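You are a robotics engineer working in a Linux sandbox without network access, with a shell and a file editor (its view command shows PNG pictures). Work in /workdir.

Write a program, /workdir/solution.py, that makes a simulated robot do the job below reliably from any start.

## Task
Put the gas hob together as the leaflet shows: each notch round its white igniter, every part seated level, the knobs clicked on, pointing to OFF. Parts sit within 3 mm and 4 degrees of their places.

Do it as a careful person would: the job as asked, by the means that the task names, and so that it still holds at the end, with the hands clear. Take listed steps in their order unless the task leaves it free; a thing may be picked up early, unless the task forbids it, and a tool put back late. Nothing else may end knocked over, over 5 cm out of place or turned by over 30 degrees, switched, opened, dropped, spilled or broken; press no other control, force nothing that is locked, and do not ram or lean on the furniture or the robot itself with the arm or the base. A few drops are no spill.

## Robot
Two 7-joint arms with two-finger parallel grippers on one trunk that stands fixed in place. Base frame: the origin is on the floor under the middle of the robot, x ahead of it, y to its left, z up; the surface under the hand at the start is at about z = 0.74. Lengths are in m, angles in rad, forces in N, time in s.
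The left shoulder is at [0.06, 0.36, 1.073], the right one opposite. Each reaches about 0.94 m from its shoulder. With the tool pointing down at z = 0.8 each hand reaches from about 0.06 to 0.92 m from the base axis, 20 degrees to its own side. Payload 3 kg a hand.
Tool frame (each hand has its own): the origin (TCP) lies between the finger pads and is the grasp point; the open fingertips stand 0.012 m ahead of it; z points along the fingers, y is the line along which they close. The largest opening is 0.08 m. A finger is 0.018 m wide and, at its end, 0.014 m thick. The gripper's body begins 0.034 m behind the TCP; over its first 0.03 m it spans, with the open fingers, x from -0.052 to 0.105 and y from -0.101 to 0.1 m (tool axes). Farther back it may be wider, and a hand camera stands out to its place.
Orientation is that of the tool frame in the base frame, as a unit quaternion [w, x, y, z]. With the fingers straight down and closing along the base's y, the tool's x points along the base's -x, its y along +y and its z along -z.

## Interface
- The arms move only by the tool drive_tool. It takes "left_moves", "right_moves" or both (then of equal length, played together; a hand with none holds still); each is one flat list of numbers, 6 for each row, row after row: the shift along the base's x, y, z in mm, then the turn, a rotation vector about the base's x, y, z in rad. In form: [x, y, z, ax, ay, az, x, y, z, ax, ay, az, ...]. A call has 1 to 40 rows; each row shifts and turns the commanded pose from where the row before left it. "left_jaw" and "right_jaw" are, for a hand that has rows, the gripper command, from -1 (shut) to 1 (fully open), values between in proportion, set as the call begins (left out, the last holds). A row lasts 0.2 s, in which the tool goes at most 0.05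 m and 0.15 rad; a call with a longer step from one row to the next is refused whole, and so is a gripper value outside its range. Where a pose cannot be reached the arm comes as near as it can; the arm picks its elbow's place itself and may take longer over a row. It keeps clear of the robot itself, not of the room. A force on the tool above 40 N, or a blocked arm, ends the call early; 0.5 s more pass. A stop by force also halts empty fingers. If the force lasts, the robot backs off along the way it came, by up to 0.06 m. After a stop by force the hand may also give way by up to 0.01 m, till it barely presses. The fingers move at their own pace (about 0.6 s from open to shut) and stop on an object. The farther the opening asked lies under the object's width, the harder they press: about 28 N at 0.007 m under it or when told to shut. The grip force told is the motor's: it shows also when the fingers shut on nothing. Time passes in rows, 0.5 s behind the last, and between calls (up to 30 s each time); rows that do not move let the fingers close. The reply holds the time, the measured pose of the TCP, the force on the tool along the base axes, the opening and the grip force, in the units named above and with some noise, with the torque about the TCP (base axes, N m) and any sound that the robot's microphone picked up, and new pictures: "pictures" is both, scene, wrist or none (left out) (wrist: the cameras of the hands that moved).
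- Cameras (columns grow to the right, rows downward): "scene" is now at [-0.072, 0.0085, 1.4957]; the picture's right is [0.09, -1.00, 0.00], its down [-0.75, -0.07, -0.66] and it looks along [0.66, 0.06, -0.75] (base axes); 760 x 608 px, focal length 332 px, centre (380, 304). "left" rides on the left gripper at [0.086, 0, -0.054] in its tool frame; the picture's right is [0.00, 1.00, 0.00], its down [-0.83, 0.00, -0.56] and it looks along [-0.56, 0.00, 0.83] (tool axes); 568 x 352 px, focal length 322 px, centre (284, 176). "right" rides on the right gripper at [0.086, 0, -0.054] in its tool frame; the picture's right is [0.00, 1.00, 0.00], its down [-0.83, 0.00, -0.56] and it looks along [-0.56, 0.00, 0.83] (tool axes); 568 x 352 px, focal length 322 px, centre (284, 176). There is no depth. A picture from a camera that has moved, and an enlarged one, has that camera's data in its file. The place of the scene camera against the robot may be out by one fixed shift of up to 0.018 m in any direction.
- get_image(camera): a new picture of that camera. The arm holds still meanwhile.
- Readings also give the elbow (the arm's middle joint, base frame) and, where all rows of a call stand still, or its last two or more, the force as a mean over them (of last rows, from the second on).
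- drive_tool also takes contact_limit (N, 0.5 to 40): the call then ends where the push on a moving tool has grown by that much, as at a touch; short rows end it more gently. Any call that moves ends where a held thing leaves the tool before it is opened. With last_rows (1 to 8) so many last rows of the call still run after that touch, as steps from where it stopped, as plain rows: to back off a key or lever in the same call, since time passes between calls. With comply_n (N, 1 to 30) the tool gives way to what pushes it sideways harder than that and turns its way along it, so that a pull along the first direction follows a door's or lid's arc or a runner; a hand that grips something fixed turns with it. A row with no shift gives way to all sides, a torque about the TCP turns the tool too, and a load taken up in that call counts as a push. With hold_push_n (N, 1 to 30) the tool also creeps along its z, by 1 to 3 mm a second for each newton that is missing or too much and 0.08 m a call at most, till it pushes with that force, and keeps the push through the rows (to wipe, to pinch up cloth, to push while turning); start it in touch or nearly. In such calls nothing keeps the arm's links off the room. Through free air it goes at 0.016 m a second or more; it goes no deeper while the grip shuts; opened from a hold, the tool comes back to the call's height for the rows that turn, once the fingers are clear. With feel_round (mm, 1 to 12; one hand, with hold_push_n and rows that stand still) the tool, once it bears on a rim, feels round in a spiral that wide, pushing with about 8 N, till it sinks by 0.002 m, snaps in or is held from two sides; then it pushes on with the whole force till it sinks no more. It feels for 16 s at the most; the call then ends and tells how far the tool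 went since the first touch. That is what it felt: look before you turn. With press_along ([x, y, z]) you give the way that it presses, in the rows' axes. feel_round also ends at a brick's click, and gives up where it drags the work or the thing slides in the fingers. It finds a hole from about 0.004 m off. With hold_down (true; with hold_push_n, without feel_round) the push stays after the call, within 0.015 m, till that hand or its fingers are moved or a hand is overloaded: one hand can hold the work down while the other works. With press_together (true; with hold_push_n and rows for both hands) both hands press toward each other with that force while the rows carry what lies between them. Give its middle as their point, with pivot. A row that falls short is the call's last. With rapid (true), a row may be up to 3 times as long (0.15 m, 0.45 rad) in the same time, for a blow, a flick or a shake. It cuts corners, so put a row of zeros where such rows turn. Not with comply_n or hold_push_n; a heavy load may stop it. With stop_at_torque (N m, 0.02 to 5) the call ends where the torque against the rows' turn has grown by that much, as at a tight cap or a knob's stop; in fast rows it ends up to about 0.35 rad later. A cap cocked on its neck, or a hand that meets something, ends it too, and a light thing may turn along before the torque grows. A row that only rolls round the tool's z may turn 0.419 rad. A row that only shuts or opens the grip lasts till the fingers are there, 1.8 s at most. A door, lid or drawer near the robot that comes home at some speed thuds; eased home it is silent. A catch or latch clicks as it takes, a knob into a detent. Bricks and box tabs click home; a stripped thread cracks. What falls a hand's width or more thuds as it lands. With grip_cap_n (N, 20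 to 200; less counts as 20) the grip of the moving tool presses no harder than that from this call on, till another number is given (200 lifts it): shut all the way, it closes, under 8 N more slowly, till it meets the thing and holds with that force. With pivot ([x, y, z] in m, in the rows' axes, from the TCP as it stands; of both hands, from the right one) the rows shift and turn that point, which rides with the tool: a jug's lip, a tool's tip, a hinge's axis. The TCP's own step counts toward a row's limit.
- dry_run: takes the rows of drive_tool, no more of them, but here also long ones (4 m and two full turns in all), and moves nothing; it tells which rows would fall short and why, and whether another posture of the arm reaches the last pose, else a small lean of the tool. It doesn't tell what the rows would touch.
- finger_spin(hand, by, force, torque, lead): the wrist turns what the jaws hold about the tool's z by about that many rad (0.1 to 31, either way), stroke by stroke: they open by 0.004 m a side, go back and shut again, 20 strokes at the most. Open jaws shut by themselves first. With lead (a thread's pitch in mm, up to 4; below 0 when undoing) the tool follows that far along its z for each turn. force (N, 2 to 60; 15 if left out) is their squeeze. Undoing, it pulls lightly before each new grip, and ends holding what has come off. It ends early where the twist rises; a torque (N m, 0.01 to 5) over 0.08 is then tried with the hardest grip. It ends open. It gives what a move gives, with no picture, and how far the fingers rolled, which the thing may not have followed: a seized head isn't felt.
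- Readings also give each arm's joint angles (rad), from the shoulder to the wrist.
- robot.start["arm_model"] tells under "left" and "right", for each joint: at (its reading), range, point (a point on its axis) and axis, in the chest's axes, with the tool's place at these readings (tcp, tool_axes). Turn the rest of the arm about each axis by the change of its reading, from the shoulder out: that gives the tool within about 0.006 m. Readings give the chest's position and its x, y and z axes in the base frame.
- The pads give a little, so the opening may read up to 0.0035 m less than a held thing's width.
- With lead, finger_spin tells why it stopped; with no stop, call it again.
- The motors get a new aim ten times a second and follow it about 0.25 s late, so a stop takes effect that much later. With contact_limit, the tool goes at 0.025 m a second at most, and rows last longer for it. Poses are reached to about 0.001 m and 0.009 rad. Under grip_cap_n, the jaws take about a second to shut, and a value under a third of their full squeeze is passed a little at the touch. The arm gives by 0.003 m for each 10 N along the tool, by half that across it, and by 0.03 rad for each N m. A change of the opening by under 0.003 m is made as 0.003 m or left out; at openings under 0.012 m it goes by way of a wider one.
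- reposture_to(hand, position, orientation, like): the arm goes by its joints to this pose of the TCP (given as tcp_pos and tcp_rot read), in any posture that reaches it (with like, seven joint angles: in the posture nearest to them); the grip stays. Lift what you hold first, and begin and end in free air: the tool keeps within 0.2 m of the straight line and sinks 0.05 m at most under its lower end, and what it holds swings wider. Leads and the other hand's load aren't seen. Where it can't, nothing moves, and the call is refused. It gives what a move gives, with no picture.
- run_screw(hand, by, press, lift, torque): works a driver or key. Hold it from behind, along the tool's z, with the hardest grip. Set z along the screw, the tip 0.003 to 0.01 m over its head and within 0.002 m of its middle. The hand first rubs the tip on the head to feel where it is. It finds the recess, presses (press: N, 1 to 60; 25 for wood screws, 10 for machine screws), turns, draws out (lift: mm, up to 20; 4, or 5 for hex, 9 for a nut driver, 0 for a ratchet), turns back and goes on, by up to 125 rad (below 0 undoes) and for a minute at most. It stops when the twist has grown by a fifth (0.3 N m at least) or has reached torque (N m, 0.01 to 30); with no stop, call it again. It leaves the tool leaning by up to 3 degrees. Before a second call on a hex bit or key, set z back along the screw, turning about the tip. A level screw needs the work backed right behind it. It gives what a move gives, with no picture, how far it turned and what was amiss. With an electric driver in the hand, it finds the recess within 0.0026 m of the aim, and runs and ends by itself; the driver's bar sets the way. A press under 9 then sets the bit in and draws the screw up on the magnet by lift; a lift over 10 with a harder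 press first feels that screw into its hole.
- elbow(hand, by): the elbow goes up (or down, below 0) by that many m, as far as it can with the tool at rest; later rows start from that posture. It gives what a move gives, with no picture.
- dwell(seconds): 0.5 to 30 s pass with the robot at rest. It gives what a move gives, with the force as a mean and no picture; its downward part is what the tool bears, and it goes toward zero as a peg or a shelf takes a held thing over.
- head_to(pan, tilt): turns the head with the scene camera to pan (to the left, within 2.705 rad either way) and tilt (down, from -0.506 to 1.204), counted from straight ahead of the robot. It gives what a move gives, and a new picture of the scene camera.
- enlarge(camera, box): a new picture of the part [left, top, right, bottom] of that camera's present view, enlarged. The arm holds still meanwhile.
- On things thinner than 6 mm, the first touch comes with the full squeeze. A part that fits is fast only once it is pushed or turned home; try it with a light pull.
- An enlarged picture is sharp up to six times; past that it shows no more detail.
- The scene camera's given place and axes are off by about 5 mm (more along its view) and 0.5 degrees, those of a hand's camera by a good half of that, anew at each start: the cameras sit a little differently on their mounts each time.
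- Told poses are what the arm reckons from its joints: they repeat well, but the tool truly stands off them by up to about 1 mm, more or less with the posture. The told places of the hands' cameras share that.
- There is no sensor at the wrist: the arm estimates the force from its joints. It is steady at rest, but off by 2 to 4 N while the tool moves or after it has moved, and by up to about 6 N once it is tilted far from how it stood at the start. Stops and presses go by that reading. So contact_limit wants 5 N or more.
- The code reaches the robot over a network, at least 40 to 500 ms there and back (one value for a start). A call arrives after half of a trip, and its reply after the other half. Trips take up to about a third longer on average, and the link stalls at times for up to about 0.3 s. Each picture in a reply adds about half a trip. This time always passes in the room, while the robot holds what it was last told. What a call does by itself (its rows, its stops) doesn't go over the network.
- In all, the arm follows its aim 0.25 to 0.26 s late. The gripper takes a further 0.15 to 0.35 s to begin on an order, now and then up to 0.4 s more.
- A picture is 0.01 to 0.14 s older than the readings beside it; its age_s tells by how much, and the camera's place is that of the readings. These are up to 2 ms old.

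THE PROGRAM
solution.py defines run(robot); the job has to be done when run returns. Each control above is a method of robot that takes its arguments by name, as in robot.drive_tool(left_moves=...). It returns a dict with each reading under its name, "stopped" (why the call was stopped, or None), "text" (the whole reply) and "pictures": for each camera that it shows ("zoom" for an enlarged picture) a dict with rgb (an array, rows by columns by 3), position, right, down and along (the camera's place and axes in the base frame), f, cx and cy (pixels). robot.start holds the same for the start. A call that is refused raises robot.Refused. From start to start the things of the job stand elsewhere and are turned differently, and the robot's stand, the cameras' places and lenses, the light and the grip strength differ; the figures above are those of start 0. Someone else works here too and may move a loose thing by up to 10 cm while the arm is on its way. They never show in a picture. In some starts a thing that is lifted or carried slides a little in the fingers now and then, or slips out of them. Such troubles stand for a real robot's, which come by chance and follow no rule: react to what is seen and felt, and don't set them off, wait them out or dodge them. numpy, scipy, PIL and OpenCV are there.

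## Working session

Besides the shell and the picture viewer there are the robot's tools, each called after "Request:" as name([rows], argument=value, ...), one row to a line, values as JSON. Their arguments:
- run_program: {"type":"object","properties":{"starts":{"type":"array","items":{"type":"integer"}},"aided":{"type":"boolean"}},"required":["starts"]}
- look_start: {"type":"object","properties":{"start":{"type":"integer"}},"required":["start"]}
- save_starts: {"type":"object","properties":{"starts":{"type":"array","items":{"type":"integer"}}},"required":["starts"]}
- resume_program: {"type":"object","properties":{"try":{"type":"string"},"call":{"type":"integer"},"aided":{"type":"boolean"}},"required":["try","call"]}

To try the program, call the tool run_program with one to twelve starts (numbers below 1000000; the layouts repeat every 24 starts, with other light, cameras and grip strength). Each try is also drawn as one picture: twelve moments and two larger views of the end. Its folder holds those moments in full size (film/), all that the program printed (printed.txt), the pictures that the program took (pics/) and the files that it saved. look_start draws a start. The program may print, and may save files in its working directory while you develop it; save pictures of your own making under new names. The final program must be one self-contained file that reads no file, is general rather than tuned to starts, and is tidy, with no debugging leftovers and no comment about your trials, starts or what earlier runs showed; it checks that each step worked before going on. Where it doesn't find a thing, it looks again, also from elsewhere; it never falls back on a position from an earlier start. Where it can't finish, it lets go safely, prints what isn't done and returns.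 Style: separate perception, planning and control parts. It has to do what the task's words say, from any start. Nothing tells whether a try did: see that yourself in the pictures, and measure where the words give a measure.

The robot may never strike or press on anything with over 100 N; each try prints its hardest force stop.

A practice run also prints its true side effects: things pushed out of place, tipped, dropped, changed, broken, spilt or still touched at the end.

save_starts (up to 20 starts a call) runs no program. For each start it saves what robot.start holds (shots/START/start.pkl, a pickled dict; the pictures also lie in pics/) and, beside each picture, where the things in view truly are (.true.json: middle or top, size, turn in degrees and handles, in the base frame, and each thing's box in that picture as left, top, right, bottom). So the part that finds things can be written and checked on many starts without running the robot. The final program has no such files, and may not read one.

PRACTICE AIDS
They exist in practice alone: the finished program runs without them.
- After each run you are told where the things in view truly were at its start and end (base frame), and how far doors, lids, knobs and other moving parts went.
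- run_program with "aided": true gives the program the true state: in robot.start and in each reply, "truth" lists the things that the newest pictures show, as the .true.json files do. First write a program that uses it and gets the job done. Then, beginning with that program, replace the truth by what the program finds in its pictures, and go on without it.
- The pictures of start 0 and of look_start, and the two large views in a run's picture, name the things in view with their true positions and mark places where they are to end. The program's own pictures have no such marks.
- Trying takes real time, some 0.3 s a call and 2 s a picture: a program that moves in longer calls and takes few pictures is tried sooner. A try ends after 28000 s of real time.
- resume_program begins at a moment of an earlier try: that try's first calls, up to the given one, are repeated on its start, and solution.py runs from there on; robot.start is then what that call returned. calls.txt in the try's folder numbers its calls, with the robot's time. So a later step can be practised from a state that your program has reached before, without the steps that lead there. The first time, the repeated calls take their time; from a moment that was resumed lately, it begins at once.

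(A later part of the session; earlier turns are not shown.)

```bash
cd /workdir && cat src/2_perception.py
```

```text
# ---------------------------------------------------------------------------
# Perception
# ---------------------------------------------------------------------------

SPREAD = np.r_[np.zeros((1, 6)), 2 * qmc.Halton(6, scramble=False).random(4000)[1:] - 1]


class View:
    """A picture and its camera; mount is the camera's true pose in its told frame."""

    def __init__(self, picture, mount, screens=()):
        u, _, vt = np.linalg.svd(np.c_[picture["right"], picture["down"], picture["along"]])
        self.told = shift(*picture["position"])
        self.told[:3, :3] = u @ vt
        self.pose = self.told @ mount
        self.f = picture["f"]
        self.centre = np.array([picture["cx"], picture["cy"]]) - 0.5
        self.rgb = picture["rgb"]
        self.size = np.array(self.rgb.shape[1::-1])
        self.screens = list(screens)
        self.log = np.log(cv2.GaussianBlur(self.rgb.astype(np.float32), (0, 0), 0.8) + 20)
        self.slope = [cv2.Sobel(self.log, -1, 1 - k, k, scale=1 / 8) for k in (0, 1)]
        self.grain = float(np.median(np.linalg.norm(self.slope[0][::3, ::3], axis=-1)))

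    @property
    def eye(self):
        return self.pose[:3, 3]

    def project(self, points):
        """The pixels and depths of points."""
        local = (points - self.eye) @ self.pose[:3, :3]
        depth = np.maximum(local[..., 2], 1e-3)
        return self.centre + self.f * local[..., :2] / depth[..., None], depth

    def frames(self, pixels, border=2):
        return ((pixels >= border) & (pixels < self.size - 1 - border)).all(-1)

    def sees(self, points, screens=()):
        """Which points are in the picture and behind none of the (shape, pose) screens."""
        seen = self.frames(self.project(points)[0])
        for shape, pose in [*screens, *self.screens]:
            back = inverse(pose)
            seen[seen] = ~shape.hides(apply(back, points[seen]), apply(back, self.eye))
        return seen


def sample(image, pixels):
    pixels = pixels.astype(np.float32)
    return cv2.remap(image, pixels[..., 0], pixels[..., 1], cv2.INTER_LINEAR,
                     borderMode=cv2.BORDER_REPLICATE)


class EdgeProbe:
    """The picture's edges near those of a shape, searched square to each of the latter."""

    def __init__(self, view, shape, pose, screens, span):
        points = apply(pose, shape.points)
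        self.seen = view.sees(points, [(shape, pose), *screens])
        points = points[self.seen]
        pixels, depth = view.project(points)
        ahead = points + 0.1 * MM * shape.tangents[self.seen] @ pose[:3, :3].T
        along = view.project(ahead)[0] - pixels
        along /= np.linalg.norm(along, axis=1, keepdims=True) + 1e-12
        across = along[:, ::-1] * [1, -1]
        self.pixel = depth / view.f
        slant = ((pixels - view.centre) * across).sum(1) / view.f
        normal = np.c_[across, -slant] @ view.pose[:3, :3].T
        self.jacobian = np.c_[normal, np.cross(points - pose[:3, 3], normal)]
        self.offsets = np.zeros((len(points), 0))
        self.weights = np.zeros((len(points), 0))
        if len(points):
            self.find_edges(view, pixels, along, across, span)

    def find_edges(self, view, pixels, along, across, span):
        reach = int(np.clip(span / np.median(self.pixel), 3, 150)) + 1
        line = pixels[:, None] + np.arange(-reach, reach + 1)[:, None] * across[:, None]
        gx, gy = [sum(sample(slope, line + k * along[:, None]) for k in (-1.5, 0, 1.5)) / 3
                  for slope in view.slope]
        square, askew = [np.linalg.norm(gx * way[:, None, :1] + gy * way[:, None, 1:], axis=-1)
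                         for way in (across, along)]
        left, middle, right = square[:, :-2], square[:, 1:-1], square[:, 2:]
        strength = np.maximum(middle - 1.5 * askew[:, 1:-1] - 1.5 * view.grain, 0)
        strength *= (middle > left) & (middle >= right) & view.frames(line[:, 1:-1])
        fraction = 0.5 * (right - left) / np.maximum(2 * middle - left - right, 1e-9)
        best = np.argsort(-strength, axis=1)[:, :8]
        place = best + 1 - reach + np.take_along_axis(fraction.clip(-0.5, 0.5), best, 1)
        strength = np.take_along_axis(strength, best, 1)
        self.offsets = place * self.pixel[:, None]
        self.weights = strength / (strength + 0.01 + 2 * view.grain)

    def affinity(self, step, width):
        """How well each found edge matches its model edge, once that has moved by step."""
        miss = self.offsets - (self.jacobian @ step)[:, None]
        width = np.maximum(width, 0.8 * self.pixel)[:, None]
        return self.weights * np.exp(-0.5 * (miss / width) ** 2), miss, width

    def scores(self, steps, width):
        """The summed match for each of many steps."""
        if not self.offsets.size:
            return np.zeros(len(steps))
        moves = self.jacobian @ steps.T
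        pitch = width / 2
        count = int(abs(moves).max() / pitch) + 2
        miss = self.offsets[:, :, None] - np.arange(-count, count + 1) * pitch
        width = np.maximum(width, 0.8 * self.pixel)[:, None, None]
        table = (self.weights[:, :, None] * np.exp(-0.5 * (miss / width) ** 2)).max(1)
        return np.take_along_axis(table, np.rint(moves / pitch).astype(int) + count, 1).sum(0)


@dataclass
class Fit:
    pose: np.ndarray
    quality: float
    share: float
    turn_seen: bool = True


def descend(probes, step, drift, freedom, widths):
    """Improves a step so that the probes match better; drift is what has been moved before."""
    for width in np.repeat(widths, 5):
        normal, pull = np.diag(freedom ** -2.0), -(drift + step) / freedom ** 2
        for probe in probes:
            match, miss, blur = probe.affinity(step, width)
            match *= 0.2 / (match.sum(1, keepdims=True) + 0.3) / blur ** 2
            normal += probe.jacobian.T @ (probe.jacobian * match.sum(1)[:, None])
            pull += probe.jacobian.T @ (match * miss).sum(1)
        step = step + np.linalg.solve(normal, pull)
    return step


def fit(shape, pose, views, freedom, screens=()):
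    """Moves the pose until the shape's edges lie on those in the views.

    freedom gives, for each of the six ways to move (base axes), by how much the given pose
    is apt to be off; twice that is searched. The quality tells how well the visible edges
    matched, the share how many are visible.
    """
    freedom = np.maximum(freedom, 1e-7)
    travel = 2 * freedom * [1, 1, 1, *[shape.radius] * 3]
    width = 0.3 * MM
    while np.prod(1 + 1.3 * travel / width) > len(SPREAD):
        width *= 1.1
    probes = [EdgeProbe(view, shape, pose, screens, np.linalg.norm(travel)) for view in views]
    steps = 2 * freedom * SPREAD
    score = sum(probe.scores(steps, width) for probe in probes)
    fits = []
    for _ in range(5):
        step = steps[score.argmax()]
        score[abs((steps - step) * travel / (2 * freedom)).max(1) < 2 * width] = -1
        step = descend(probes, step, np.zeros(6), freedom, (width, width / 2))
        fits.append(polish(shape, nudged(pose, step), pose, views, freedom, screens, width))
    return max(fits, key=lambda one: one.quality * np.sqrt(one.share) * (
        1 - 0.01 * np.sum((difference(one.pose, pose) / freedom) ** 2)))


def polish(shape, pose, first, views, freedom, screens, width):
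    probes = [EdgeProbe(view, shape, pose, screens, 2 * width) for view in views]
    step = descend(probes, np.zeros(6), difference(pose, first), freedom,
                   np.geomspace(width / 2, 0.12 * MM, 3))
    match = np.concatenate([probe.affinity(step, 0.3 * MM)[0].max(1, initial=0)
                            for probe in probes])
    share = np.any([probe.seen for probe in probes], axis=0).mean()
    return Fit(nudged(pose, step), float(match.mean()) if len(match) else 0.0, float(share))


class EdgeMap:
    """The edges of some views, laid out on level planes over a rectangle (low to high)."""

    def __init__(self, views, low, high, pitch):
        self.views, self.pitch = views, pitch
        ticks = [np.arange(low[k], high[k], pitch) for k in (0, 1)]
        self.cells = np.stack(np.meshgrid(*ticks, 0.0, indexing="ij"), -1)[:, :, 0]
        self.images = []
        for view in views:
            pixel = np.linalg.norm(self.cells.mean((0, 1)) + TABLE_GUESS * UP - view.eye) / view.f
            self.images.append(cv2.GaussianBlur(view.log, (0, 0), 0.3 * pitch / pixel))
        self.layers = {}

    def layer(self, z):
        """Edge strength times the cosine and the sine of twice the edge's direction."""
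        key = round(z / self.pitch * 2)
        if key not in self.layers:
            field = np.zeros((*self.cells.shape[:2], 2), np.float32)
            for view, image in zip(self.views, self.images):
                pixels = view.project(self.cells + z * UP)[0]
                gx, gy = np.gradient(sample(image, pixels), axis=(0, 1))
                xx, yy, xy = (gx * gx).sum(-1), (gy * gy).sum(-1), (gx * gy).sum(-1)
                edges = np.stack([yy - xx, -2 * xy], -1) / (xx + yy + 0.005)[..., None]
                inside = view.frames(pixels, 4)
                field[inside] = edges[inside]
            self.layers[key] = cv2.split(cv2.GaussianBlur(field, (0, 0), 0.6))
        return self.layers[key]

    def response(self, shape, z, yaw):
        """For each cell, how well the edges match the shape if it stood there."""
        used = (abs(shape.tangents[:, 2]) < 0.5) & ~shape.hides(shape.points, 5 * UP)
        points, tangents = (apply(turn(z=yaw), p[used]) for p in (shape.points, shape.tangents))
        angle = 2 * np.arctan2(tangents[:, 1], tangents[:, 0])
        cells = np.rint(points / self.pitch).astype(int)
        half, total = abs(cells[:, :2]).max(), 0
        for level in np.unique(cells[:, 2]):
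            here = cells[:, 2] == level
            for field, weights in zip(self.layer(z + level * self.pitch),
                                      (np.cos(angle), np.sin(angle))):
                kernel = np.zeros((2 * half + 1, 2 * half + 1), np.float32)
                np.add.at(kernel, tuple(cells[here, :2].T + half), weights[here])
                total += cv2.filter2D(field, -1, kernel, borderType=cv2.BORDER_CONSTANT)
        return total / len(points)

    def candidates(self, shape, z, yaws, count):
        """The likeliest poses of a shape that stands level at height z."""
        responses = np.array([self.response(shape, z, yaw) for yaw in yaws])
        best = responses.max(0)
        peaks = np.argwhere((best == ndimage.maximum_filter(best, 15)) & (best > 0.08))
        peaks = sorted(map(tuple, peaks), key=lambda cell: -best[cell])[:count]
        return [shift(*self.cells[i, j, :2], z) @ turn(z=yaws[responses[:, i, j].argmax()])
                for i, j in peaks]


def freedom_of(across, height, tilt, yaw):
    """The freedom of a fit, from mm and degrees."""
    return np.array([across * MM, across * MM, height * MM, tilt * DEG, tilt * DEG, yaw * DEG])


def has_tone(kind, pose, views):
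    """Whether the top face of a part there has the colour of its kind, or is out of sight."""
    angle = np.arange(16) * (kind.period if kind.square else FULL / 16)
    radius, height = np.array(kind.face) * MM
    points = apply(pose, np.c_[radius * np.cos(angle), radius * np.sin(angle), 0 * angle + height])
    colours = np.concatenate([sample(view.log, view.project(points)[0][None])[0, view.sees(points)]
                              for view in views])
    if len(colours) < 2 or kind.tone == "mirror":
        return True
    red, _, blue = np.median(colours, axis=0)
    return red - blue > 0.6 if kind.tone == "brass" else red - blue < 0.45


def read_turn(kind, pose, views, screens):
    """The pose turned so that the part's mark lies on the one in the views, or None."""
    yaws = np.arange(-kind.period / 2, kind.period / 2, 1.5 * DEG)
    marks, left = kind.mark.repeated(yaws), kind.mark.points[:, 1] > 0
    score = np.zeros(len(yaws))
    for view in views:
        probe = EdgeProbe(view, marks, pose, [(kind.shape, pose), *screens], 1.5 * MM)
        match = np.zeros(len(marks.points))
        match[probe.seen] = probe.affinity(np.zeros(6), 0.6 * MM)[0].max(1, initial=0)
        match = match.reshape(len(yaws), -1)
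        score = np.maximum(score, np.sqrt(match[:, left].mean(1) * match[:, ~left].mean(1)))
    score -= np.median(score)
    best = score.argmax()
    rival = score[abs(wrapped(yaws - yaws[best], kind.period)) > 25 * DEG].max()
    return pose @ turn(z=yaws[best]) if score[best] > max(0.15, 1.3 * rival) else None


def measure(kind, pose, views, freedom, screens):
    """Fits a part to the views, with its turn where that shows."""
    freedom = freedom * [1, 1, 1, 1, 1, kind.square]
    found = fit(kind.shape, pose, views, freedom, screens)
    if not has_tone(kind, found.pose, views):
        found.quality = 0.0
    if kind.mark is not None and found.quality > 0.2:
        turned = read_turn(kind, found.pose, views, screens)
        found.turn_seen = turned is not None
        if found.turn_seen:
            found.pose = polish(kind.shape.marked(kind.mark), turned, turned, views,
                                freedom_of(0.3, 0.1, 0.1, 3), screens, 1.5 * MM).pose
    return found


def find_hob(views):
    """The hob's pose as the views have it, which may be some cm off, or None."""
    edges = EdgeMap(views, *WORKTOP, 6 * MM)
    found = [fit(HOB, pose, views, freedom_of(10, 12, 0.5, 1))
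             for pose in edges.candidates(HOB, TABLE_GUESS + PLATE[2] * MM,
                                          np.arange(-45, 46, 2.5) * DEG, 2)]
    best = max(found, key=lambda one: one.quality, default=None)
    if best is None or best.quality < 0.3:
        return None
    return fit(HOB, best.pose, views, freedom_of(3, 3, 0.4, 0.4)).pose


def find_leaflet(views, hob):
    """The leaflet's pose; if it doesn't show, it is taken to stand right behind the hob."""
    behind, screens = hob @ shift(PLATE[0] * MM, 0, -PLATE[2] * MM), [(HOB, hob)]
    best = max((fit(LEAFLET, behind @ shift(0.1) @ turn(z=yaw * DEG), views,
                    freedom_of(65, 1, 0.2, 3), screens) for yaw in range(-24, 25, 12)),
               key=lambda one: one.quality)
    best = fit(LEAFLET, best.pose, views, freedom_of(6, 2, 0.3, 1), screens)
    return levelled(best.pose) if best.quality > 0.5 else behind @ shift(0.02)


def find_parts(world, kinds, views, low, high):
    """Adds to the world the missing parts of these kinds that stand in the rectangle."""
    fine, coarse = EdgeMap(views, low, high, 2 * MM), EdgeMap(views, low, high, 5 * MM)
    for kind in sorted(kinds, key=lambda kind: -kind.shape.radius):
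        edges, yaws = (coarse, np.arange(-45, 45, 3) * DEG) if kind.square else (fine, [0.0])
        freedom = freedom_of(edges.pitch / MM, 0.7, 0.2, 1.5)
        for level in (world.table, world.hob[2, 3]):
            if not world.missing(kind):
                break
            found = [measure(kind, pose, views, freedom, world.solids(near=pose))
                     for pose in edges.candidates(kind.shape, level, yaws, 12)
                     if world.has_room(kind, pose)]
            for one in sorted(found, key=lambda one: -one.quality):
                if (one.quality > 0.45 and one.share > 0.2 and world.missing(kind)
                        and world.has_room(kind, one.pose)):
                    world.parts.append(Part(kind, one.pose))


def solve_mount(views, hob, spot, plate_height):
    """A hand camera's mount and the hob's pose, from views of one spot of the plate.

    The views are from different turns of the wrist; the plate's height was felt.
    """
    fits = [fit(HOB, hob, [view], freedom_of(5, 5, 0.3, 0.3)) for view in views]
    fits = [fit(HOB, one.pose, [view], freedom_of(1.5, 1.5, 0.3, 0.3))
            for one, view in zip(fits, views)]
    seen = [(view.told, inverse(view.pose) @ one.pose @ spot)
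            for one, view in zip(fits, views) if one.quality > 0.25]

    def poses(x):
        return nudged(np.eye(4), x[:6]), nudged(hob @ spot, x[6:])

    def errors(x):
        mount, site = poses(x)
        misses = [difference(told @ mount @ local, site) / freedom_of(0.15, 0.15, 0.1, 0.1)
                  for told, local in seen]
        return np.r_[np.concatenate(misses), x[:6] / freedom_of(4, 4, 0.3, 0.3),
                     site[2, :2] / (0.15 * DEG), (site[2, 3] - plate_height) / (0.2 * MM)]

    if len(seen) < 2:
        return None
    mount, site = poses(least_squares(errors, np.zeros(12), x_scale=0.01).x)
    return mount, levelled(site) @ inverse(spot)


@dataclass(eq=False)
class Part:
    kind: Kind
    pose: np.ndarray
    place: Place = None


class World:
    """What is known of the hob, the leaflet and the parts."""

    def __init__(self, hob, leaflet):
        self.hob, self.leaflet, self.parts = hob, leaflet, []

    @property
    def table(self):
        return self.hob[2, 3] - PLATE[2] * MM

    def missing(self, kind):
        return (sum(place.kind is kind for place in PLACES)
                - sum(part.kind is kind for part in self.parts))

    def part_at(self, place):
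        return next((part for part in self.parts if part.place is place), None)

    def solids(self, without=None, near=None):
        """The (shape, pose) of everything, or of what is near enough to hide a thing."""
        parts = [(part.kind.shape, part.pose) for part in self.parts if part is not without
                 and (near is None or distance(part.pose, near) < 0.25)]
        return [(HOB, self.hob), *parts] + [(LEAFLET, self.leaflet)] * (near is None)

    def has_room(self, kind, pose):
        """Whether a loose part could stand there, on the plate or on the table."""
        local = abs(apply(inverse(self.hob), pose[:3, 3]))
        on_plate = (local[:2] < np.array(PLATE[:2]) * MM).all()
        return on_plate == (local[2] < PLATE[2] / 2 * MM) and all(
            distance(part.pose, pose) > 0.6 * (kind.shape.radius + part.kind.shape.radius)
            for part in self.parts)
```

```bash
cd /workdir && cat src/3_planning.py src/4_control.py
```

```text
# ---------------------------------------------------------------------------
# Planning
# ---------------------------------------------------------------------------

DOWN = turn(y=np.pi)
FINGERTIP = 12 * MM
HAND_CAMERA = np.array([0.086, 0.0, -0.054])
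LOOKING_DISTANCE = 0.07


def lattice(*ticks):
    return np.stack(np.meshgrid(*ticks), -1).reshape(-1, len(ticks))


def finger_points(openings):
    """Points on the fingers at each of the openings (mm), in the tool frame."""
    one = np.r_[lattice([-9, -4.5, 0, 4.5, 9], [0, 4.5, 9, 13.3], [12]),
                lattice([-9, 9], [0, 7, 13.5], [6, 0, -6, -14]),
                lattice([-10, -5, 0, 5, 10], [17], [-10]),
                lattice([-11, -5, 0, 5, 11], [21, 26], [-20])]
    return np.concatenate([(one + [0, opening / 2, 0]) * [1, side, 1]
                           for opening in openings for side in (-1, 1)]) * MM


BODY_POINTS = np.r_[lattice([-21, -7, 7, 21], np.linspace(-102, 102, 15), [-34]),
                    lattice([-31, 31], np.linspace(-102, 102, 15), [-50]),
                    lattice([60, 74, 87, 100, 112], [-15, 0, 15], [-46]),
                    lattice([-52], [-20, 0, 20], [-60]),
                    lattice([-55, 0, 55], [-55, 0, 55], [-110, -170, -230])] * MM


@lru_cache
def top_image(shape):
    half = int(shape.radius / MM) + 120 * (shape is LEAFLET) + 8
    ticks = np.arange(-half, half + 1) * MM
    return np.maximum(shape.top(np.stack(np.meshgrid(ticks, ticks), -1)), -1).astype(np.float32)


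@lru_cache
def footprint(shape):
    """Points under a part, on the plane of its foot."""
    ticks = np.arange(-150, 151, 6) * MM
    points = lattice(ticks, ticks, [0.0])
    outline = cv2.convexHull((shape.points[:, :2] / MM).astype(np.float32))
    inside = [cv2.pointPolygonTest(outline, tuple(point[:2] / MM), True) > -2 for point in points]
    return points[inside]


class Relief:
    """The height of the things on the table, in cells of a millimetre."""

    LOW, SIZE = np.array([0.0, -1.1]), (1500, 2400)

    def __init__(self, world, without=None):
        height = np.full(self.SIZE[::-1], world.table, np.float32)
        for shape, pose in world.solids(without):
            image = top_image(shape)
            half = len(image) // 2
            warp = cv2.getRotationMatrix2D((half, half), -np.degrees(yaw_of(pose)), 1)
            top = cv2.warpAffine(image, warp, image.shape, flags=cv2.INTER_NEAREST, borderValue=-1)
            x, y = np.rint((pose[:2, 3] - self.LOW) / MM).astype(int) - half
            window = height[y:y + len(top), x:x + len(top)]
            raised = pose[2, 3] + shape.radius * np.sin(tilt_of(pose))
            np.maximum(window, top[:len(window), :window.shape[1]] + raised, out=window)
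        self.maps = {margin: cv2.dilate(height, cv2.getStructuringElement(
            cv2.MORPH_ELLIPSE, (2 * margin + 1,) * 2)) for margin in (0, 4, 10)}

    def clearance(self, poses, points, margin):
        """For each pose, how high its points pass over all that is within margin mm of them."""
        placed = points @ poses[..., :3, :3].swapaxes(-1, -2) + poses[..., None, :3, 3]
        cells = np.rint((placed[..., :2] - self.LOW) / MM).astype(int)
        cells = cells.clip(0, np.array(self.SIZE) - 1)
        return (placed[..., 2] - self.maps[margin][cells[..., 1], cells[..., 0]]).min(-1)

    def crowding(self, poses, grip):
        """The cost of having the hand at each pose; infinite where it would touch something."""
        fingers = finger_points((grip.width, grip.free))
        tight, loose, wide = (self.clearance(poses, fingers, margin) for margin in self.maps)
        body = self.clearance(poses, BODY_POINTS, 10)
        cost = (30.0 * (tight < 0) + 2.0 * (loose < 0) + 0.5 * (wide < 0)
                + 2 * np.clip(1 - body / (20 * MM), 0, 1))
        return np.where((tight > -4 * MM) & (body > 4 * MM), cost, np.inf)


class Reach:
    """Where an arm can hold its tool with the elbow up."""

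    UPPER, LOWER, LINK, TOOL = 0.3266, 0.3928, 0.088, 0.207

    def __init__(self, model, chest):
        points = np.array(model["point"])
        self.shoulder = chest + points[0]
        link = points[6] - points[5]
        roll = yaw_of(self.tool(model) @ DOWN) - np.arctan2(link[1], link[0])
        limits = roll + model["axis"][6][2] * (np.array(model["range"][6]) - model["at"][6])
        self.mid_roll, self.roll_range = limits.mean(), np.ptp(limits) / 2

    @staticmethod
    def tool(model):
        pose = np.eye(4)
        pose[:3, :3] = np.transpose(model["tool_axes"])
        return pose

    def strain(self, poses):
        """The cost of each pose to the arm; infinite where it is out of reach."""
        ahead, along = -poses[..., :3, 0], poses[..., :3, 2]
        flange = poses[..., :3, 3] - self.TOOL * along - self.shoulder
        out = unit(flange * [1, 1, 0])
        link = unit(out - dot(out, along) * along)
        wrist = flange - self.LINK * link
        span = np.sqrt(dot(wrist, wrist))
        corner = (self.LOWER ** 2 + span ** 2 - self.UPPER ** 2) / (2 * self.LOWER * span)
        pitch = np.arccos(corner.clip(-1, 1)) - np.arcsin(wrist[..., 2:] / span) + 12.1 * DEG
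        forearm = out * np.cos(pitch) - UP * np.sin(pitch)
        bend, aside = dot(forearm, link), np.cross(along, link)
        link = unit(np.maximum(bend, 0.4) * link + dot(forearm, aside) * aside)
        span = np.linalg.norm(flange - self.LINK * link, axis=-1)
        roll = np.arctan2(-dot(np.cross(link, ahead), along), dot(link, ahead))[..., 0]
        spare = self.roll_range - abs(wrapped(roll - self.mid_roll))
        bend = bend[..., 0]
        possible = (span > 0.225) & (span < 0.7165) & (spare > 10 * DEG) & (bend > -0.35)
        cost = ((np.maximum(span - 0.67, 0) / 0.025) ** 2 + np.maximum(1 - spare / (60 * DEG), 0)
                + 5 * np.maximum(-bend, 0))
        return np.where(possible, cost, np.inf)

    def heading(self, pose):
        """The tool's turn about the vertical, counted within the range of the wrist."""
        middle = np.arctan2(*(pose[:3, 3] - self.shoulder)[1::-1]) + self.mid_roll
        return middle + wrapped(np.arctan2(-pose[0, 1], pose[1, 1]) - middle)

    def sweep(self, start, goal, count):
        """Poses along a straight line; the tool turns the way round that the wrist allows."""
        first, last = self.heading(start), self.heading(goal)
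        base = turn(z=-first) @ start
        lean = difference(turn(z=-last) @ goal, base)[3:]
        poses = np.array([turn(z=first + share * (last - first)) @ turn(*share * lean) @ base
                          for share in np.linspace(0, 1, count)])
        poses[:, :3, 3] = np.linspace(start[:3, 3], goal[:3, 3], count)
        return poses


def raised(pose, height):
    return shift(z=height) @ pose


def route(reach, relief, start, goal, points, margin):
    """Corners of a way up, across and down on which the points clear everything by margin."""
    top = max(start[2, 3], goal[2, 3])
    ends = [raised(pose, top - pose[2, 3]) for pose in (start, goal)]
    lift = max(0.0, margin - relief.clearance(reach.sweep(*ends, 60), points, 10).min())
    return [raised(pose, lift) for pose in ends] + [goal]


@lru_cache
def grip_poses(grip):
    """All the ways to hold a part, as tool poses in its frame."""
    leans = [lean for lean in np.array([0, 8, 15, 22, 30, 38, 45]) * DEG if lean <= grip.lean]
    return np.array([
        turn(z=yaw) @ shift(0, offset * MM, grip.tips * MM + FINGERTIP * np.cos(lean)
                            + 9 * MM * abs(np.sin(lean))) @ turn(y=lean) @ DOWN
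        for yaw in np.arange(0, FULL - DEG, grip.step)
        for offset in {grip.offset, -grip.offset}
        for lean in {*leans, *np.negative(leans)}])


def variants(kind, pose):
    """The pose at each of the turns in which the part serves as well."""
    return np.array([pose @ turn(z=yaw) for yaw in np.arange(0, FULL - DEG, kind.period or 15 * DEG)])


def hover_over(grasp):
    """The pose from which the hand's camera looks at what lies at the grasp."""
    return grasp @ shift(z=-LOOKING_DISTANCE)


def look_pose(point, yaw, range_):
    """The upright tool pose that has a point in the middle of the hand's picture."""
    return shift(*point) @ turn(z=yaw) @ DOWN @ shift(*-HAND_CAMERA - range_ * np.array([-0.56, 0, 0.83]))


@dataclass
class Move:
    """One carry: the tool takes the part at grip (in the part's frame) and sets it at goal."""
    cost: float
    side: str
    part: Part
    grip: np.ndarray
    goal: np.ndarray
    place: Place = None


class Planner:
    RELAY_COST = 5.0

    def __init__(self, world, reaches):
        self.world, self.reaches = world, reaches

    def pose_costs(self, side, relief, poses, grip):
        cost = self.reaches[side].strain(poses)
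        possible = np.isfinite(cost)
        cost[possible] += relief.crowding(poses[possible], grip)
        return cost

    def carry(self, part, goal, relief, grips=None, sides=("left", "right")):
        """The cheapest way for one arm to bring the part to the goal, or None."""
        kind, moves = part.kind, []
        grips = grip_poses(kind.grip) if grips is None else grips
        own = (np.arccos(np.clip(-grips[:, 2, 2], -1, 1)) / (20 * DEG)) ** 2
        if kind.mark is not None and kind.period == FULL:
            own += (1 + grips[:, 0, 0]) * (0.1 if kind is KNOB else 1.5)
        starts, goals = levelled(part.pose) @ grips, variants(kind, goal)
        for side in sides:
            reach = self.reaches[side]
            taking = own + self.pose_costs(side, relief, starts, kind.grip)
            usable = np.argsort(taking)[:min(np.isfinite(taking).sum(), 120)]
            ends = goals[:, None] @ grips[usable]
            total = taking[usable] + self.pose_costs(side, relief, ends, kind.grip)
            total += 0.1 * (2 - starts[usable, 1, 1] - ends[..., 1, 1])
            for flat in np.argsort(total, axis=None)[:min(np.isfinite(total).sum(), 60)]:
                i, j = np.unravel_index(flat, total.shape)
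                way = reach.sweep(raised(starts[usable[j]], 0.07), raised(ends[i, j], 0.04), 16)
                if np.isfinite(reach.strain(way)).all():
                    moves.append(Move(total[i, j], side, part, grips[usable[j]], goals[i]))
                    break
        return min(moves, key=lambda move: move.cost, default=None)

    def free_spots(self, kind, relief, yaw):
        """Poses on the plate or on the table, among the work, where a part can stand clear."""
        hob, under = self.world.hob, footprint(kind.shape)
        spots = np.array([hob @ shift(x, y) @ turn(z=yaw - yaw_of(hob)) for x, y
                          in lattice(np.arange(-0.2, 0.2, 0.01), np.arange(-0.6, 0.6, 0.01))])
        edge = (abs((inverse(hob) @ spots)[:, :2, 3]) - np.array(PLATE[:2]) * MM).max(1)
        spots[edge > 0, 2, 3] = self.world.table
        spots = spots[abs(edge) > kind.shape.radius]
        return spots[relief.clearance(spots, under, 4) > -0.5 * MM]

    def relay(self, part, goal, relief):
        """The first of two carries that bring the part to the goal, or None."""
        spots = self.free_spots(part.kind, relief, yaw_of(goal))
        farthest = np.max([np.hypot(*(spots[:, :2, 3] - reach.shoulder[:2]).T)
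                           for reach in self.reaches.values()], axis=0)
        detour = np.hypot(*(spots[:, :2, 3] - part.pose[:2, 3]).T)
        moves = []
        for spot in [*spots[np.argsort(farthest)[:40:13]], *spots[np.argsort(farthest + detour)[:1]]]:
            first = self.carry(part, spot, relief)
            second = first and self.carry(Part(part.kind, first.goal), goal, relief)
            if second:
                first.cost += second.cost + self.RELAY_COST
                moves.append(first)
        return min(moves, key=lambda move: move.cost, default=None)

    def best_move(self, part, place):
        relief, goal = Relief(self.world, part), self.world.hob @ place.pose
        direct = self.carry(part, goal, relief)
        if direct:
            direct.place = place
            if direct.cost < self.RELAY_COST:
                return direct
        moves = filter(None, (direct, self.relay(part, goal, relief)))
        return min(moves, key=lambda move: move.cost, default=None)


# ---------------------------------------------------------------------------
# Control
# ---------------------------------------------------------------------------

class Setback(Exception):
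    """A step didn't go as planned; the job looks again and has another go."""


class Link:
    """The robot's controls; keeps the latest readings."""

    def __init__(self, robot):
        self.robot, self.readings = robot, dict(robot.start)

    def call(self, control, **arguments):
        try:
            reply = getattr(self.robot, control)(**arguments)
        except self.robot.Refused as refusal:
            raise Setback(f"{control} was refused: {refusal}") from None
        self.readings.update(reply)
        return reply

    def enlarged(self, camera, left, top, width, size):
        """An enlarged picture of a box of that width, moved into the picture if need be."""
        width = int(np.clip(width, size[0] / 6, size[0]))
        height = round(width * size[1] / size[0])
        left, top = int(np.clip(left, 0, size[0] - width)), int(np.clip(top, 0, size[1] - height))
        reply = self.call("enlarge", camera=camera, box=[left, top, left + width, top + height])
        return reply["pictures"]["zoom"]


class Head:
    def __init__(self, link):
        self.link, self.mount = link, np.eye(4)

    def overview(self):
        return View(self.link.call("get_image", camera="scene")["pictures"]["scene"], self.mount)

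    def survey(self, low, high, z):
        """Enlarged views that cover a rectangle at height z."""
        view = self.overview()
        corners = view.project(lattice(*zip(low, high), [z]))[0].clip(0, view.size)
        first, extent = corners.min(0), np.ptp(corners, axis=0)
        tile = view.size * 0.75 * view.f / view.size[0]
        starts = [first[k] + (np.linspace(0, extent[k] - tile[k], count) if count > 1
                              else np.array([extent[k] - tile[k]]) / 2)
                  for k, count in enumerate(np.ceil(extent / tile).astype(int))]
        return [View(self.link.enlarged("scene", left, top, tile[0], view.size), self.mount)
                for left, top in lattice(*starts)]


class Arm:
    ROW_TURN, MOST_ROWS, WIDEST = 0.13, 40, 80

    def __init__(self, link, side):
        self.link, self.side, self.mount = link, side, np.eye(4)
        start = link.robot.start
        self.reach = Reach(start["arm_model"][side], np.array(start["chest position"]))

    def reading(self, name):
        return np.array(self.link.readings[f"{self.side}_{name}"])

    @property
    def pose(self):
        pose = shift(*self.reading("tcp_pos"))
        pose[:3, :3] = Rotation.from_quat(np.roll(self.reading("tcp_rot"), -1)).as_matrix()
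        return pose

    @property
    def opening(self):
        """In mm."""
        return float(self.reading("opening")) / MM

    def drive(self, rows, opening=None, **options):
        """Plays rows of six numbers (m and rad), till they end or a call is stopped."""
        if opening is not None:
            options[f"{self.side}_jaw"] = float(np.clip(2 * opening / self.WIDEST - 1, -1, 1))
        rows = np.reshape(rows, (-1, 6)) / [MM, MM, MM, 1, 1, 1]
        for first in range(0, len(rows), self.MOST_ROWS):
            options[f"{self.side}_moves"] = rows[first:first + self.MOST_ROWS].ravel().tolist()
            reply = self.link.call("drive_tool", **options)
            if reply["stopped"]:
                break
        return reply

    def rows(self, start, goal, stride):
        step = difference(goal, start)
        swing = abs(self.reach.heading(goal) - self.reach.heading(start))
        count = max(np.linalg.norm(step[:3]) / stride,
                    (swing + np.linalg.norm(step[3:5])) / self.ROW_TURN,
                    np.linalg.norm(step[3:]) / self.ROW_TURN)
        poses = self.reach.sweep(start, goal, int(count) + 2)
        return [difference(after, before) for before, after in zip(poses, poses[1:])]

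    def go(self, *corners, stride=40 * MM, opening=None):
        """Moves through free air, with a short rest at each corner."""
        rows, start = [], self.pose
        for corner in corners:
            if abs(difference(corner, start)).max() > 1e-4 or corner is corners[-1]:
                rows += [*self.rows(start, corner, stride), np.zeros(6)]
                start = corner
        stopped = self.drive(rows, opening)["stopped"]
        miss = difference(corners[-1], self.pose)
        if stopped or np.linalg.norm(miss[:3]) > 6 * MM or np.linalg.norm(miss[3:]) > 3 * DEG:
            raise Setback(f"the {self.side} hand didn't arrive ({stopped or 'out of reach'})")

    def settle(self, goal):
        """Corrects what a move has left over."""
        for _ in range(3):
            miss = difference(goal, self.pose)
            if np.linalg.norm(miss[:2]) < 0.3 * MM and np.linalg.norm(miss[3:]) < 0.2 * DEG:
                break
            self.go(goal, stride=10 * MM)

    def lower(self, goal, limit=7, slow=6 * MM):
        """Moves to the goal, slowly at the end, unless a touch ends the move; tells if one did."""
        start = self.pose
        near = raised(goal, np.clip(start[2, 3] - goal[2, 3], 0, slow))
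        rows = self.rows(start, near, 5 * MM) + self.rows(near, goal, 1.2 * MM)
        return bool(self.drive(rows, contact_limit=limit)["stopped"])

    def set_fingers(self, opening):
        self.drive(np.zeros(18), opening)

    def raise_elbow(self):
        """Brings the elbow back up if it has swung aside."""
        aside = unit(np.cross(self.pose[:3, 3] - self.reach.shoulder, UP))
        if abs((self.reading("elbow") - self.reach.shoulder) @ aside) > 0.07:
            self.link.call("elbow", hand=self.side, by=0.2)

    def view_of(self, picture):
        return View(picture, self.mount, [(hand_shape(self.opening * MM), self.pose)])

    def look(self):
        return self.view_of(self.link.call("get_image", camera=self.side)["pictures"][self.side])
```

```bash
cd /workdir && cat src/5_job.py dev/tail.py dev/lib.py dev/plan_test.py dev/build.py dev/mont.py
```

```text
# ---------------------------------------------------------------------------
# The job
# ---------------------------------------------------------------------------

KINDS = list(dict.fromkeys(place.kind for place in PLACES))
PARKED = {"left": shift(0.45, 0.6, 1.15) @ DOWN, "right": shift(0.45, -0.55, 1.15) @ DOWN}
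BARE_PLATE = {"left": shift(-0.06, 0.11), "right": shift(-0.025, -0.115)}
HAND_POINTS = np.r_[BODY_POINTS, finger_points((0, 40, 80))]


class Stuck(Exception):
    """The job can't go on."""


class Job:
    ATTEMPTS = 10

    def __init__(self, robot):
        self.link = Link(robot)
        self.head = Head(self.link)
        self.arms = {side: Arm(self.link, side) for side in PARKED}
        self.world = self.planner = None
        self.held = None

    # Moving about

    def travel(self, arm, goal, opening=None):
        """Moves an empty hand over everything to the goal, once the other is out of the way."""
        for other in self.arms.values():
            if other is not arm:
                self.park(other)
        corners = route(arm.reach, Relief(self.world), arm.pose, goal, HAND_POINTS, 35 * MM)
        arm.go(*corners, stride=48 * MM, opening=opening)
        arm.raise_elbow()

    def park(self, arm):
        goal, pose = PARKED[arm.side], arm.pose
        if distance(pose, goal) > 0.02:
            arm.go(raised(pose, max(0, 0.95 - pose[2, 3])), goal, stride=48 * MM)

    # Getting to know the scene

    def prepare(self):
        for arm in self.arms.values():
            self.park(arm)
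        views = self.head.survey(*WORKTOP, TABLE_GUESS)
        seen = find_hob(views)
        if seen is None:
            raise Stuck("the hob doesn't show")
        hob = levelled(seen)
        self.head.mount = inverse(views[0].told) @ hob @ inverse(seen) @ views[0].told
        self.world = World(hob, find_leaflet([self.head.overview()], hob))
        self.planner = Planner(self.world, {side: arm.reach for side, arm in self.arms.items()})
        left, right = [self.calibrate(arm) for arm in self.arms.values()]
        self.world.hob = nudged(left, difference(right, left) / 2)
        correction = self.world.hob @ inverse(hob)
        self.world.leaflet = correction @ self.world.leaflet
        self.head.mount = inverse(views[0].told) @ self.world.hob @ inverse(seen) @ views[0].told
        for view in views:
            view.pose = view.told @ self.head.mount
        find_parts(self.world, KINDS, views, *WORKTOP)

    def calibrate(self, arm):
        """Finds where the hand's camera sits; returns the hob's pose as this arm reckons it."""
        spot, views = BARE_PLATE[arm.side], []
        site = self.world.hob @ spot
        for yaw in (-65 * DEG, 0, 65 * DEG):
            self.travel(arm, raised(site, 0.1) @ turn(z=yaw + arm.reach.mid_roll / 2) @ DOWN, 0)
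            views.append(arm.look())
        site = fit(HOB, self.world.hob, views, freedom_of(15, 15, 0.2, 1), 25 * MM).pose @ spot
        touch = raised(levelled(site), FINGERTIP) @ turn(z=yaw_of(arm.pose @ DOWN)) @ DOWN
        arm.go(raised(touch, 25 * MM))
        if not arm.lower(raised(touch, -12 * MM), slow=22 * MM):
            raise Stuck("the hob's plate isn't where it shows")
        solution = solve_mount(views, site @ inverse(spot), spot, arm.pose[2, 3] - FINGERTIP)
        arm.go(raised(arm.pose, 0.05))
        if solution is None:
            raise Stuck(f"the {arm.side} hand's camera doesn't show the hob")
        arm.mount, hob = solution
        return hob

    def search(self, kind):
        """Looks for the missing parts of a kind."""
        for arm in self.arms.values():
            self.park(arm)
        find_parts(self.world, [kind], self.head.survey(*WORKTOP, self.world.table), *WORKTOP)

    # Taking a part

    def sight(self, arm, part):
        """Measures a part from above its grasp; tells whether it lies as the plan had it."""
        found = measure(part.kind, part.pose, [arm.look()], freedom_of(5, 1, 0.4, 2), 7 * MM,
                        self.world.solids(without=part, near=part.pose))
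        if found.quality < 0.35 or found.share < 0.15:
            self.world.parts.remove(part)
            raise Setback(f"the {part.kind.name} isn't where it was")
        if not found.turn_seen:
            found.pose = found.pose @ turn(z=120 * DEG)
        change, part.pose = difference(found.pose, part.pose), found.pose
        return np.linalg.norm(change[:3]) < 8 * MM and abs(change[5]) < 8 * DEG

    def take(self, arm, move):
        part, grip = move.part, move.part.kind.grip
        grasp = levelled(part.pose) @ move.grip
        above = raised(grasp, part.kind.shape.height - (grip.tips - 8) * MM)
        arm.go(above)
        arm.settle(above)
        if arm.lower(grasp) and arm.pose[2, 3] > grasp[2, 3] + 1.5 * MM:
            arm.go(above)
            raise Setback(f"the fingers met something on their way to the {part.kind.name}")
        arm.set_fingers(0 if grip.free > grip.width else grip.width + 8)
        self.held = arm, part
        expected = arm.pose
        expected[:3, 3] += expected[:3, 1] * (expected[:3, 1] @ (grasp - expected)[:3, 3])
        self.in_hand = inverse(expected) @ part.pose
        if abs(arm.opening - grip.width + 1) > 3.5:
            self.let_go()
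            raise Setback(f"the grip on the {part.kind.name} is wrong")

    def let_go(self):
        arm, part = self.held
        part.pose = arm.pose @ self.in_hand
        arm.set_fingers(part.kind.grip.free)
        self.held = None
        arm.go(raised(arm.pose, part.kind.shape.height - (part.kind.grip.tips - 10) * MM),
               stride=10 * MM)

    # Setting it down

    def check_hold(self, view):
        """Measures how the part lies in the hand."""
        arm, part = self.held
        found = measure(part.kind, arm.pose @ self.in_hand, [view], freedom_of(2, 0.7, 1.5, 2),
                        4 * MM, [])
        if found.quality < 0.3:
            raise Setback(f"the {part.kind.name} doesn't show in the hand")
        self.in_hand = inverse(arm.pose) @ found.pose

    def target(self, move, view, screens):
        """The move's goal, corrected by where the view shows what the part is to sit on."""
        if move.place is None:
            return move.goal
        base = move.place.base and self.world.part_at(move.place.base)
        if base is None:
            found = fit(HOB, self.world.hob, [view], freedom_of(1.5, 0.7, 0.1, 0.1), 3 * MM,
                        [*screens, *self.world.solids(without=move.part, near=move.goal)[1:]])
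            change = found.pose @ inverse(self.world.hob)
        else:
            nominal = self.world.hob @ base.place.pose
            found = fit(base.kind.shape, nominal, [view],
                        freedom_of(1.5, 0.7, 0.2, 0.5 * base.kind.square), 3 * MM,
                        [*screens, *[solid for solid in self.world.solids(move.part, move.goal)
                                     if solid[1] is not base.pose]])
            change = found.pose @ inverse(nominal)
        return levelled(change @ move.goal)

    def put(self, arm, move):
        part, shape = move.part, move.part.kind.shape
        relief = Relief(self.world, part)
        under = footprint(shape)
        clear = max(0.0, -relief.clearance(move.goal, under, 0)) + 5 * MM
        hover = raised(move.goal, max(clear + 8 * MM, 35 * MM)) @ move.grip
        points = np.r_[HAND_POINTS, apply(self.in_hand, under)]
        corners = route(arm.reach, relief, arm.pose, hover, points, 12 * MM)
        arm.go(raised(arm.pose, 10 * MM), *corners, stride=30 * MM)
        view = arm.look()
        self.check_hold(view)
        goal = self.target(move, view, [(shape, arm.pose @ self.in_hand)])
        seat = goal @ inverse(self.in_hand)
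        arm.go(raised(seat, clear), stride=15 * MM)
        arm.settle(raised(seat, clear))
        touched = arm.lower(raised(seat, -8 * MM), slow=16 * MM)
        print(part.kind.name, 'touched', touched, 'height', (arm.pose[2, 3] - seat[2, 3]) / MM, arm.reading('force'), self.link.readings['text'][:300])
        if part.kind is KNOB and move.place:
            reply = arm.drive(np.tile([0, 0, -0.7 * MM, 0, 0, 0], 20), contact_limit=30)
            print('   knob', (arm.pose[2, 3] - seat[2, 3]) / MM, arm.reading('force'), reply['text'])
        self.let_go()
        arm.go(hover_over(seat))
        view = arm.look()
        found = measure(part.kind, part.pose, [view], freedom_of(2, 2, 2, 2), 4 * MM,
                        self.world.solids(part, goal))
        print('   after', found.quality, difference(found.pose, goal) / freedom_of(1, 1, 1, 1))
        part.pose, part.place = found.pose, move.place

    # The leaflet's steps

    def fill(self, place):
        if self.world.missing(place.kind):
            self.search(place.kind)
        moves = [self.planner.best_move(part, place) for part in self.world.parts
                 if part.kind is place.kind and part.place is None]
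        move = min(filter(None, moves), key=lambda move: move.cost, default=None)
        if move is None:
            raise Stuck(f"no {place.kind.name} can be brought to its place")
        arm = self.arms[move.side]
        self.travel(arm, hover_over(levelled(move.part.pose) @ move.grip), place.kind.grip.free)
        if self.sight(arm, move.part):
            self.take(arm, move)
            self.put(arm, move)

    def assemble(self):
        self.prepare()
        for place in PLACES:
            for _ in range(self.ATTEMPTS):
                try:
                    self.fill(place)
                except Setback as setback:
                    print(f"{place.name}: {setback}")
                    if self.held:
                        raise Stuck("still holding")
                if self.world.part_at(place):
                    break
            else:
                raise Stuck(f"the {place.name} won't go on")


def run(robot):
    job = Job(robot)
    try:
        job.assemble()
    except (Stuck, Setback) as trouble:
        print(f"Stopped: {trouble}.")
    for arm in job.arms.values():
        job.park(arm)


# ----- development instrumentation (not part of the final file) -----
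import builtins, traceback, pickle, time as _time
np.set_printoptions(precision=2, suppress=True, linewidth=200)
_job = []
def print(*a):
    with open('log.txt', 'a') as f: builtins.print(*a, file=f)
def _desc(p): return '%.1f %.1f %.1f y%.1f t%.1f' % (*p[:3, 3] / MM, yaw_of(p) / DEG, tilt_of(p) / DEG)
_n = [0]
_call = Link.call
def _logged_call(self, control, **k):
    r = _call(self, control, **k); _n[0] += 1
    t = r.get('text', '')
    if r.get('stopped') or 'sound' in t.lower():
        print('    [%d] %s stopped=%s %s' % (_n[0], control, r.get('stopped'), [l for l in t.splitlines() if 'sound' in l.lower()]))
    return r
Link.call = _logged_call
_fit = fit
_names = {id(k.shape): k.name for k in KINDS}; _names[id(HOB)] = 'hob'
def fit(shape, pose, views, freedom, span=3 * MM, screens=()):
    f = _fit(shape, pose, views, freedom, span, screens)
    if len(views) == 1 and views[0].screens:
        print('    [%d] fit %s q%.2f s%.2f d%s' % (_n[0], _names.get(id(shape), '+mark'), f.quality, f.share, difference(f.pose, pose) / freedom_of(1, 1, 1, 1)))
        v = views[0]
        if not hasattr(v, 'dbg'): v.dbg = cv2.resize(v.rgb[:, :, ::-1], None, fx=2, fy=2, interpolation=cv2.INTER_CUBIC); v.k = 0
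        P = apply(f.pose, shape.points); uv = (v.project(P[v.sees(P, [(shape, f.pose), *screens])])[0] + .5) * 2 - .5
        for x, y in np.rint(uv).astype(int): v.dbg[y, x] = [(0, 255, 0), (255, 0, 255), (255, 255, 0), (0, 0, 255)][v.k % 4]
        v.k += 1; cv2.imwrite('dbg_%03d.jpg' % _n[0], v.dbg[::-1, ::-1], [cv2.IMWRITE_JPEG_QUALITY, 92, cv2.IMWRITE_JPEG_SAMPLING_FACTOR, 0x111111])
    return f
def _wrap(cls, name, after):
    old = getattr(cls, name)
    def new(self, *a, **k):
        r = old(self, *a, **k); after(self, r, *a); return r
    setattr(cls, name, new)
_wrap(Job, 'calibrate', lambda s, r, arm: print('calib', arm.side, difference(arm.mount, np.eye(4)) / MM, _desc(r)))
_wrap(Job, 'prepare', lambda s, r: print('found', len(s.world.parts), [k.name for k in KINDS if s.world.missing(k)]))
_take = Job.take
def _logged_take(self, arm, move):
    print('[%d] t=%.0f TAKE %s %s at %s cost %.1f lean %.0f head %.0f -> %s' % (_n[0], self.link.readings['clock'], arm.side, move.part.kind.name, _desc(move.part.pose), move.cost,
          np.degrees(np.arccos(-move.grip[2, 2].clip(-1, 1))), arm.reach.heading(arm.pose) / DEG, move.place and move.place.name))
    _take(self, arm, move)
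    print('    opening %.1f grasp miss %s' % (arm.opening, difference(arm.pose, levelled(move.part.pose) @ move.grip) / freedom_of(1, 1, 1, 1)))
Job.take = _logged_take
_run = run
def run(robot):
    try: _run(robot)
    except Exception: print(traceback.format_exc())
    print('END', _time.process_time())
import glob,json,os,pickle,time,sys
_src=''.join(open(f).read() for f in sorted(glob.glob('/workdir/src/*.py')))
open('/tmp/_all.py','w').write(_src)
exec(compile(_src,'/tmp/_all.py','exec'))
np.set_printoptions(precision=4,suppress=True,linewidth=200)
def loadpic(path):
    j=json.load(open(path[:-4]+'.json')); j={k:np.array(v) if isinstance(v,list) else v for k,v in j.items()}
    j['rgb']=cv2.imread(path)[:,:,::-1].copy(); return j
def mount0(h):
    c=pickle.load(open('/workdir/dev/cal0.pkl','rb'))[h]; return shift(*c[:3])@turn(*c[3:6])
def overlay(view,items,scale=1,screens=()):
    im=cv2.resize(view.rgb[:,:,::-1],None,fx=scale,fy=scale,interpolation=cv2.INTER_CUBIC)
    for shape,pose in items:
        P=apply(pose,shape.points); s=view.sees(P,[(shape,pose),*screens]); uv=(view.project(P[s])[0]+0.5)*scale-0.5
        for u,v in np.rint(uv).astype(int): im[max(v,0):v+1,max(u,0):u+1]=(0,255,0)
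    return im
def desc(p): return '%.4f %.4f %.4f yaw %.2f tilt %.2f'%(*p[:3,3],yaw_of(p)/DEG,tilt_of(p)/DEG)
def refine(build,params,obs,freedom,width=0.5e-3,iters=4,fixed=()):
    """obs: list of [view,pose]; jointly fits shape parameters (mm) and per-view poses"""
    names=[k for k in params if k not in fixed]; params=dict(params)
    for it in range(iters):
        S=build(**params); dP=[]
        for k in names:
            S2=build(**{**params,k:params[k]+1e-4})
            if S2.points.shape!=S.points.shape: S2=build(**{**params,k:params[k]-1e-4}); dP.append((S.points-S2.points)/1e-4)
            else: dP.append((S2.points-S.points)/1e-4)
        dP=np.array(dP); n=len(names); N=n+6*len(obs); pr=[]
        for v,p in obs:
            e=EdgeProbe(v,S,p,(),4*width); Jp=np.einsum('kij,ij->ik',dP[:,e.seen]@p[:3,:3].T,e.jacobian[:,:3]); e.jacobian=np.c_[Jp,e.jacobian]; pr.append(e)
        x=np.zeros(N); w=width*(0.3/1)**(it/(iters-1))
        for _ in range(10):
            prior=np.r_[np.full(n,1/3.0**2),np.tile(np.maximum(freedom,1e-7)**-2.0,len(obs))]; H=np.diag(prior); g=-prior*x
            for i,e in enumerate(pr):
                ix=np.r_[np.arange(n),n+6*i+np.arange(6)]
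                m,miss,b=e.affinity(x[ix],w); m*=0.2/(m.sum(1,keepdims=True)+0.3)/b**2
                H[np.ix_(ix,ix)]+=e.jacobian.T@(e.jacobian*m.sum(1)[:,None]); g[ix]+=e.jacobian.T@(m*miss).sum(1)
            x+=np.linalg.solve(H,g)
        for k,d in zip(names,x): params[k]+=d
        for i,o in enumerate(obs): o[1]=nudged(o[1],x[n+6*i:n+6*i+6])
    sd=np.sqrt(np.diag(np.linalg.inv(H)))[:n]
    print(' '.join('%s=%.2f(%.2f)'%(k,params[k],s) for k,s in zip(names,sd)))
    return params
def truth(s):
    out={}
    for f in glob.glob(f'/workdir/shots/{s%24}/**/*.true.json',recursive=True):
        for t in json.load(open(f))['things']: out[(t['name'],*t['centre'])]=t
    return list(out.values())
exec(open('/workdir/dev/lib.py').read())
KINDS=list(dict.fromkeys(p.kind for p in PLACES))
for s in map(int,sys.argv[1:]):
    t0=time.time(); cache=f'/tmp/world{s}.pkl'
    if not os.path.exists(cache):
        P=[loadpic(z) for z in sorted(glob.glob(f'/workdir/runs/009_start{s}/pics/*zoom.png'))]
        V=[View(p,np.eye(4)) for p in P]; seen=find_hob(V)
        true=shift(round(seen[0,3]/0.05-0.4)*0.05+0.02,round(seen[1,3]/0.05)*0.05,0.78)
        mount=inverse(V[0].told)@true@inverse(seen)@V[0].told
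        V=[View(p,mount) for p in P]
        w=World(true,find_leaflet([View(loadpic(f'/workdir/runs/009_start{s}/pics/002_scene.png'),mount)],true))
        find_parts(w,KINDS,V,*WORKTOP)
        pickle.dump((w.hob,w.leaflet,[(KINDS.index(p.kind),p.pose) for p in w.parts]),open(cache,'wb'))
    h,l,pp=pickle.load(open(cache,'rb')); w=World(h,l); w.parts=[Part(KINDS[k],p) for k,p in pp]
    T=truth(s); bad=[]
    for p in w.parts:
        t=min(T,key=lambda t:np.hypot(*(p.pose[:2,3]-t['centre'][:2]))); d=np.hypot(*(p.pose[:2,3]-t['centre'][:2]))
        if p.kind is KNOB and d>0.02: continue
        e=wrapped(yaw_of(p.pose)-(t['yaw']+90)*DEG,p.kind.period)/DEG if p.kind.period else 0
        if d>0.003 or t['name']!=p.kind.name or abs(e)>3: bad.append((p.kind.name,round(d*1000,1),round(e,1)))
    t1=time.time()
    st=pickle.load(open(f'/workdir/shots/{s}/start.pkl','rb'))
    R={k:Reach(st['arm_model'][k],np.array(st['chest position'])) for k in ('left','right')}
    pl=Planner(w,R); out=[]
    for place in PLACES:
        txt=''
        for _ in range(3):
            ms=[m for m in (pl.best_move(p,place) for p in w.parts if p.kind is place.kind and p.place is None) if m]
            if not ms: txt+='FAIL'; break
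            m=min(ms,key=lambda m:m.cost); lean=np.degrees(np.arcsin(m.grip[:2,2]@-m.grip[:2,0]/max(1e-9,np.hypot(*m.grip[:2,0]))))
            txt+='%s%s(%.1f)'%(m.side[0].upper(),'%+.0f'%lean if abs(lean)>1 else '',m.cost); m.part.pose=m.goal; m.part.place=m.place
            if m.place: break
        out.append(txt)
    print(s,h[:2,3],len(w.parts),bad,'%.0f %.0f'%(t1-t0,time.time()-t1),'\n  ',' '.join(out),flush=True)
print([(r.mid_roll/DEG,r.roll_range/DEG) for r in R.values()])
import glob,sys
s=''.join(open(f).read() for f in sorted(glob.glob('/workdir/src/*.py')))
for extra in sys.argv[1:]: s+=open(extra).read()
open('/workdir/solution.py','w').write(s); compile(s,'solution.py','exec'); print(len(s.splitlines()),'lines')
import sys
from PIL import Image, ImageDraw
out=sys.argv[1]; cols=int(sys.argv[2]); fs=sys.argv[3:]
ims=[Image.open(f).convert('RGB') for f in fs]
w=max(i.width for i in ims); h=max(i.height for i in ims)
W=Image.new('RGB',(w*cols,h*((len(ims)+cols-1)//cols)))
for k,(f,i) in enumerate(zip(fs,ims)):
    W.paste(i,((k%cols)*w,(k//cols)*h)); ImageDraw.Draw(W).text(((k%cols)*w+3,(k//cols)*h+3),f.split('/')[-1],fill=(255,255,0))
W.save(out); print(W.size)
```

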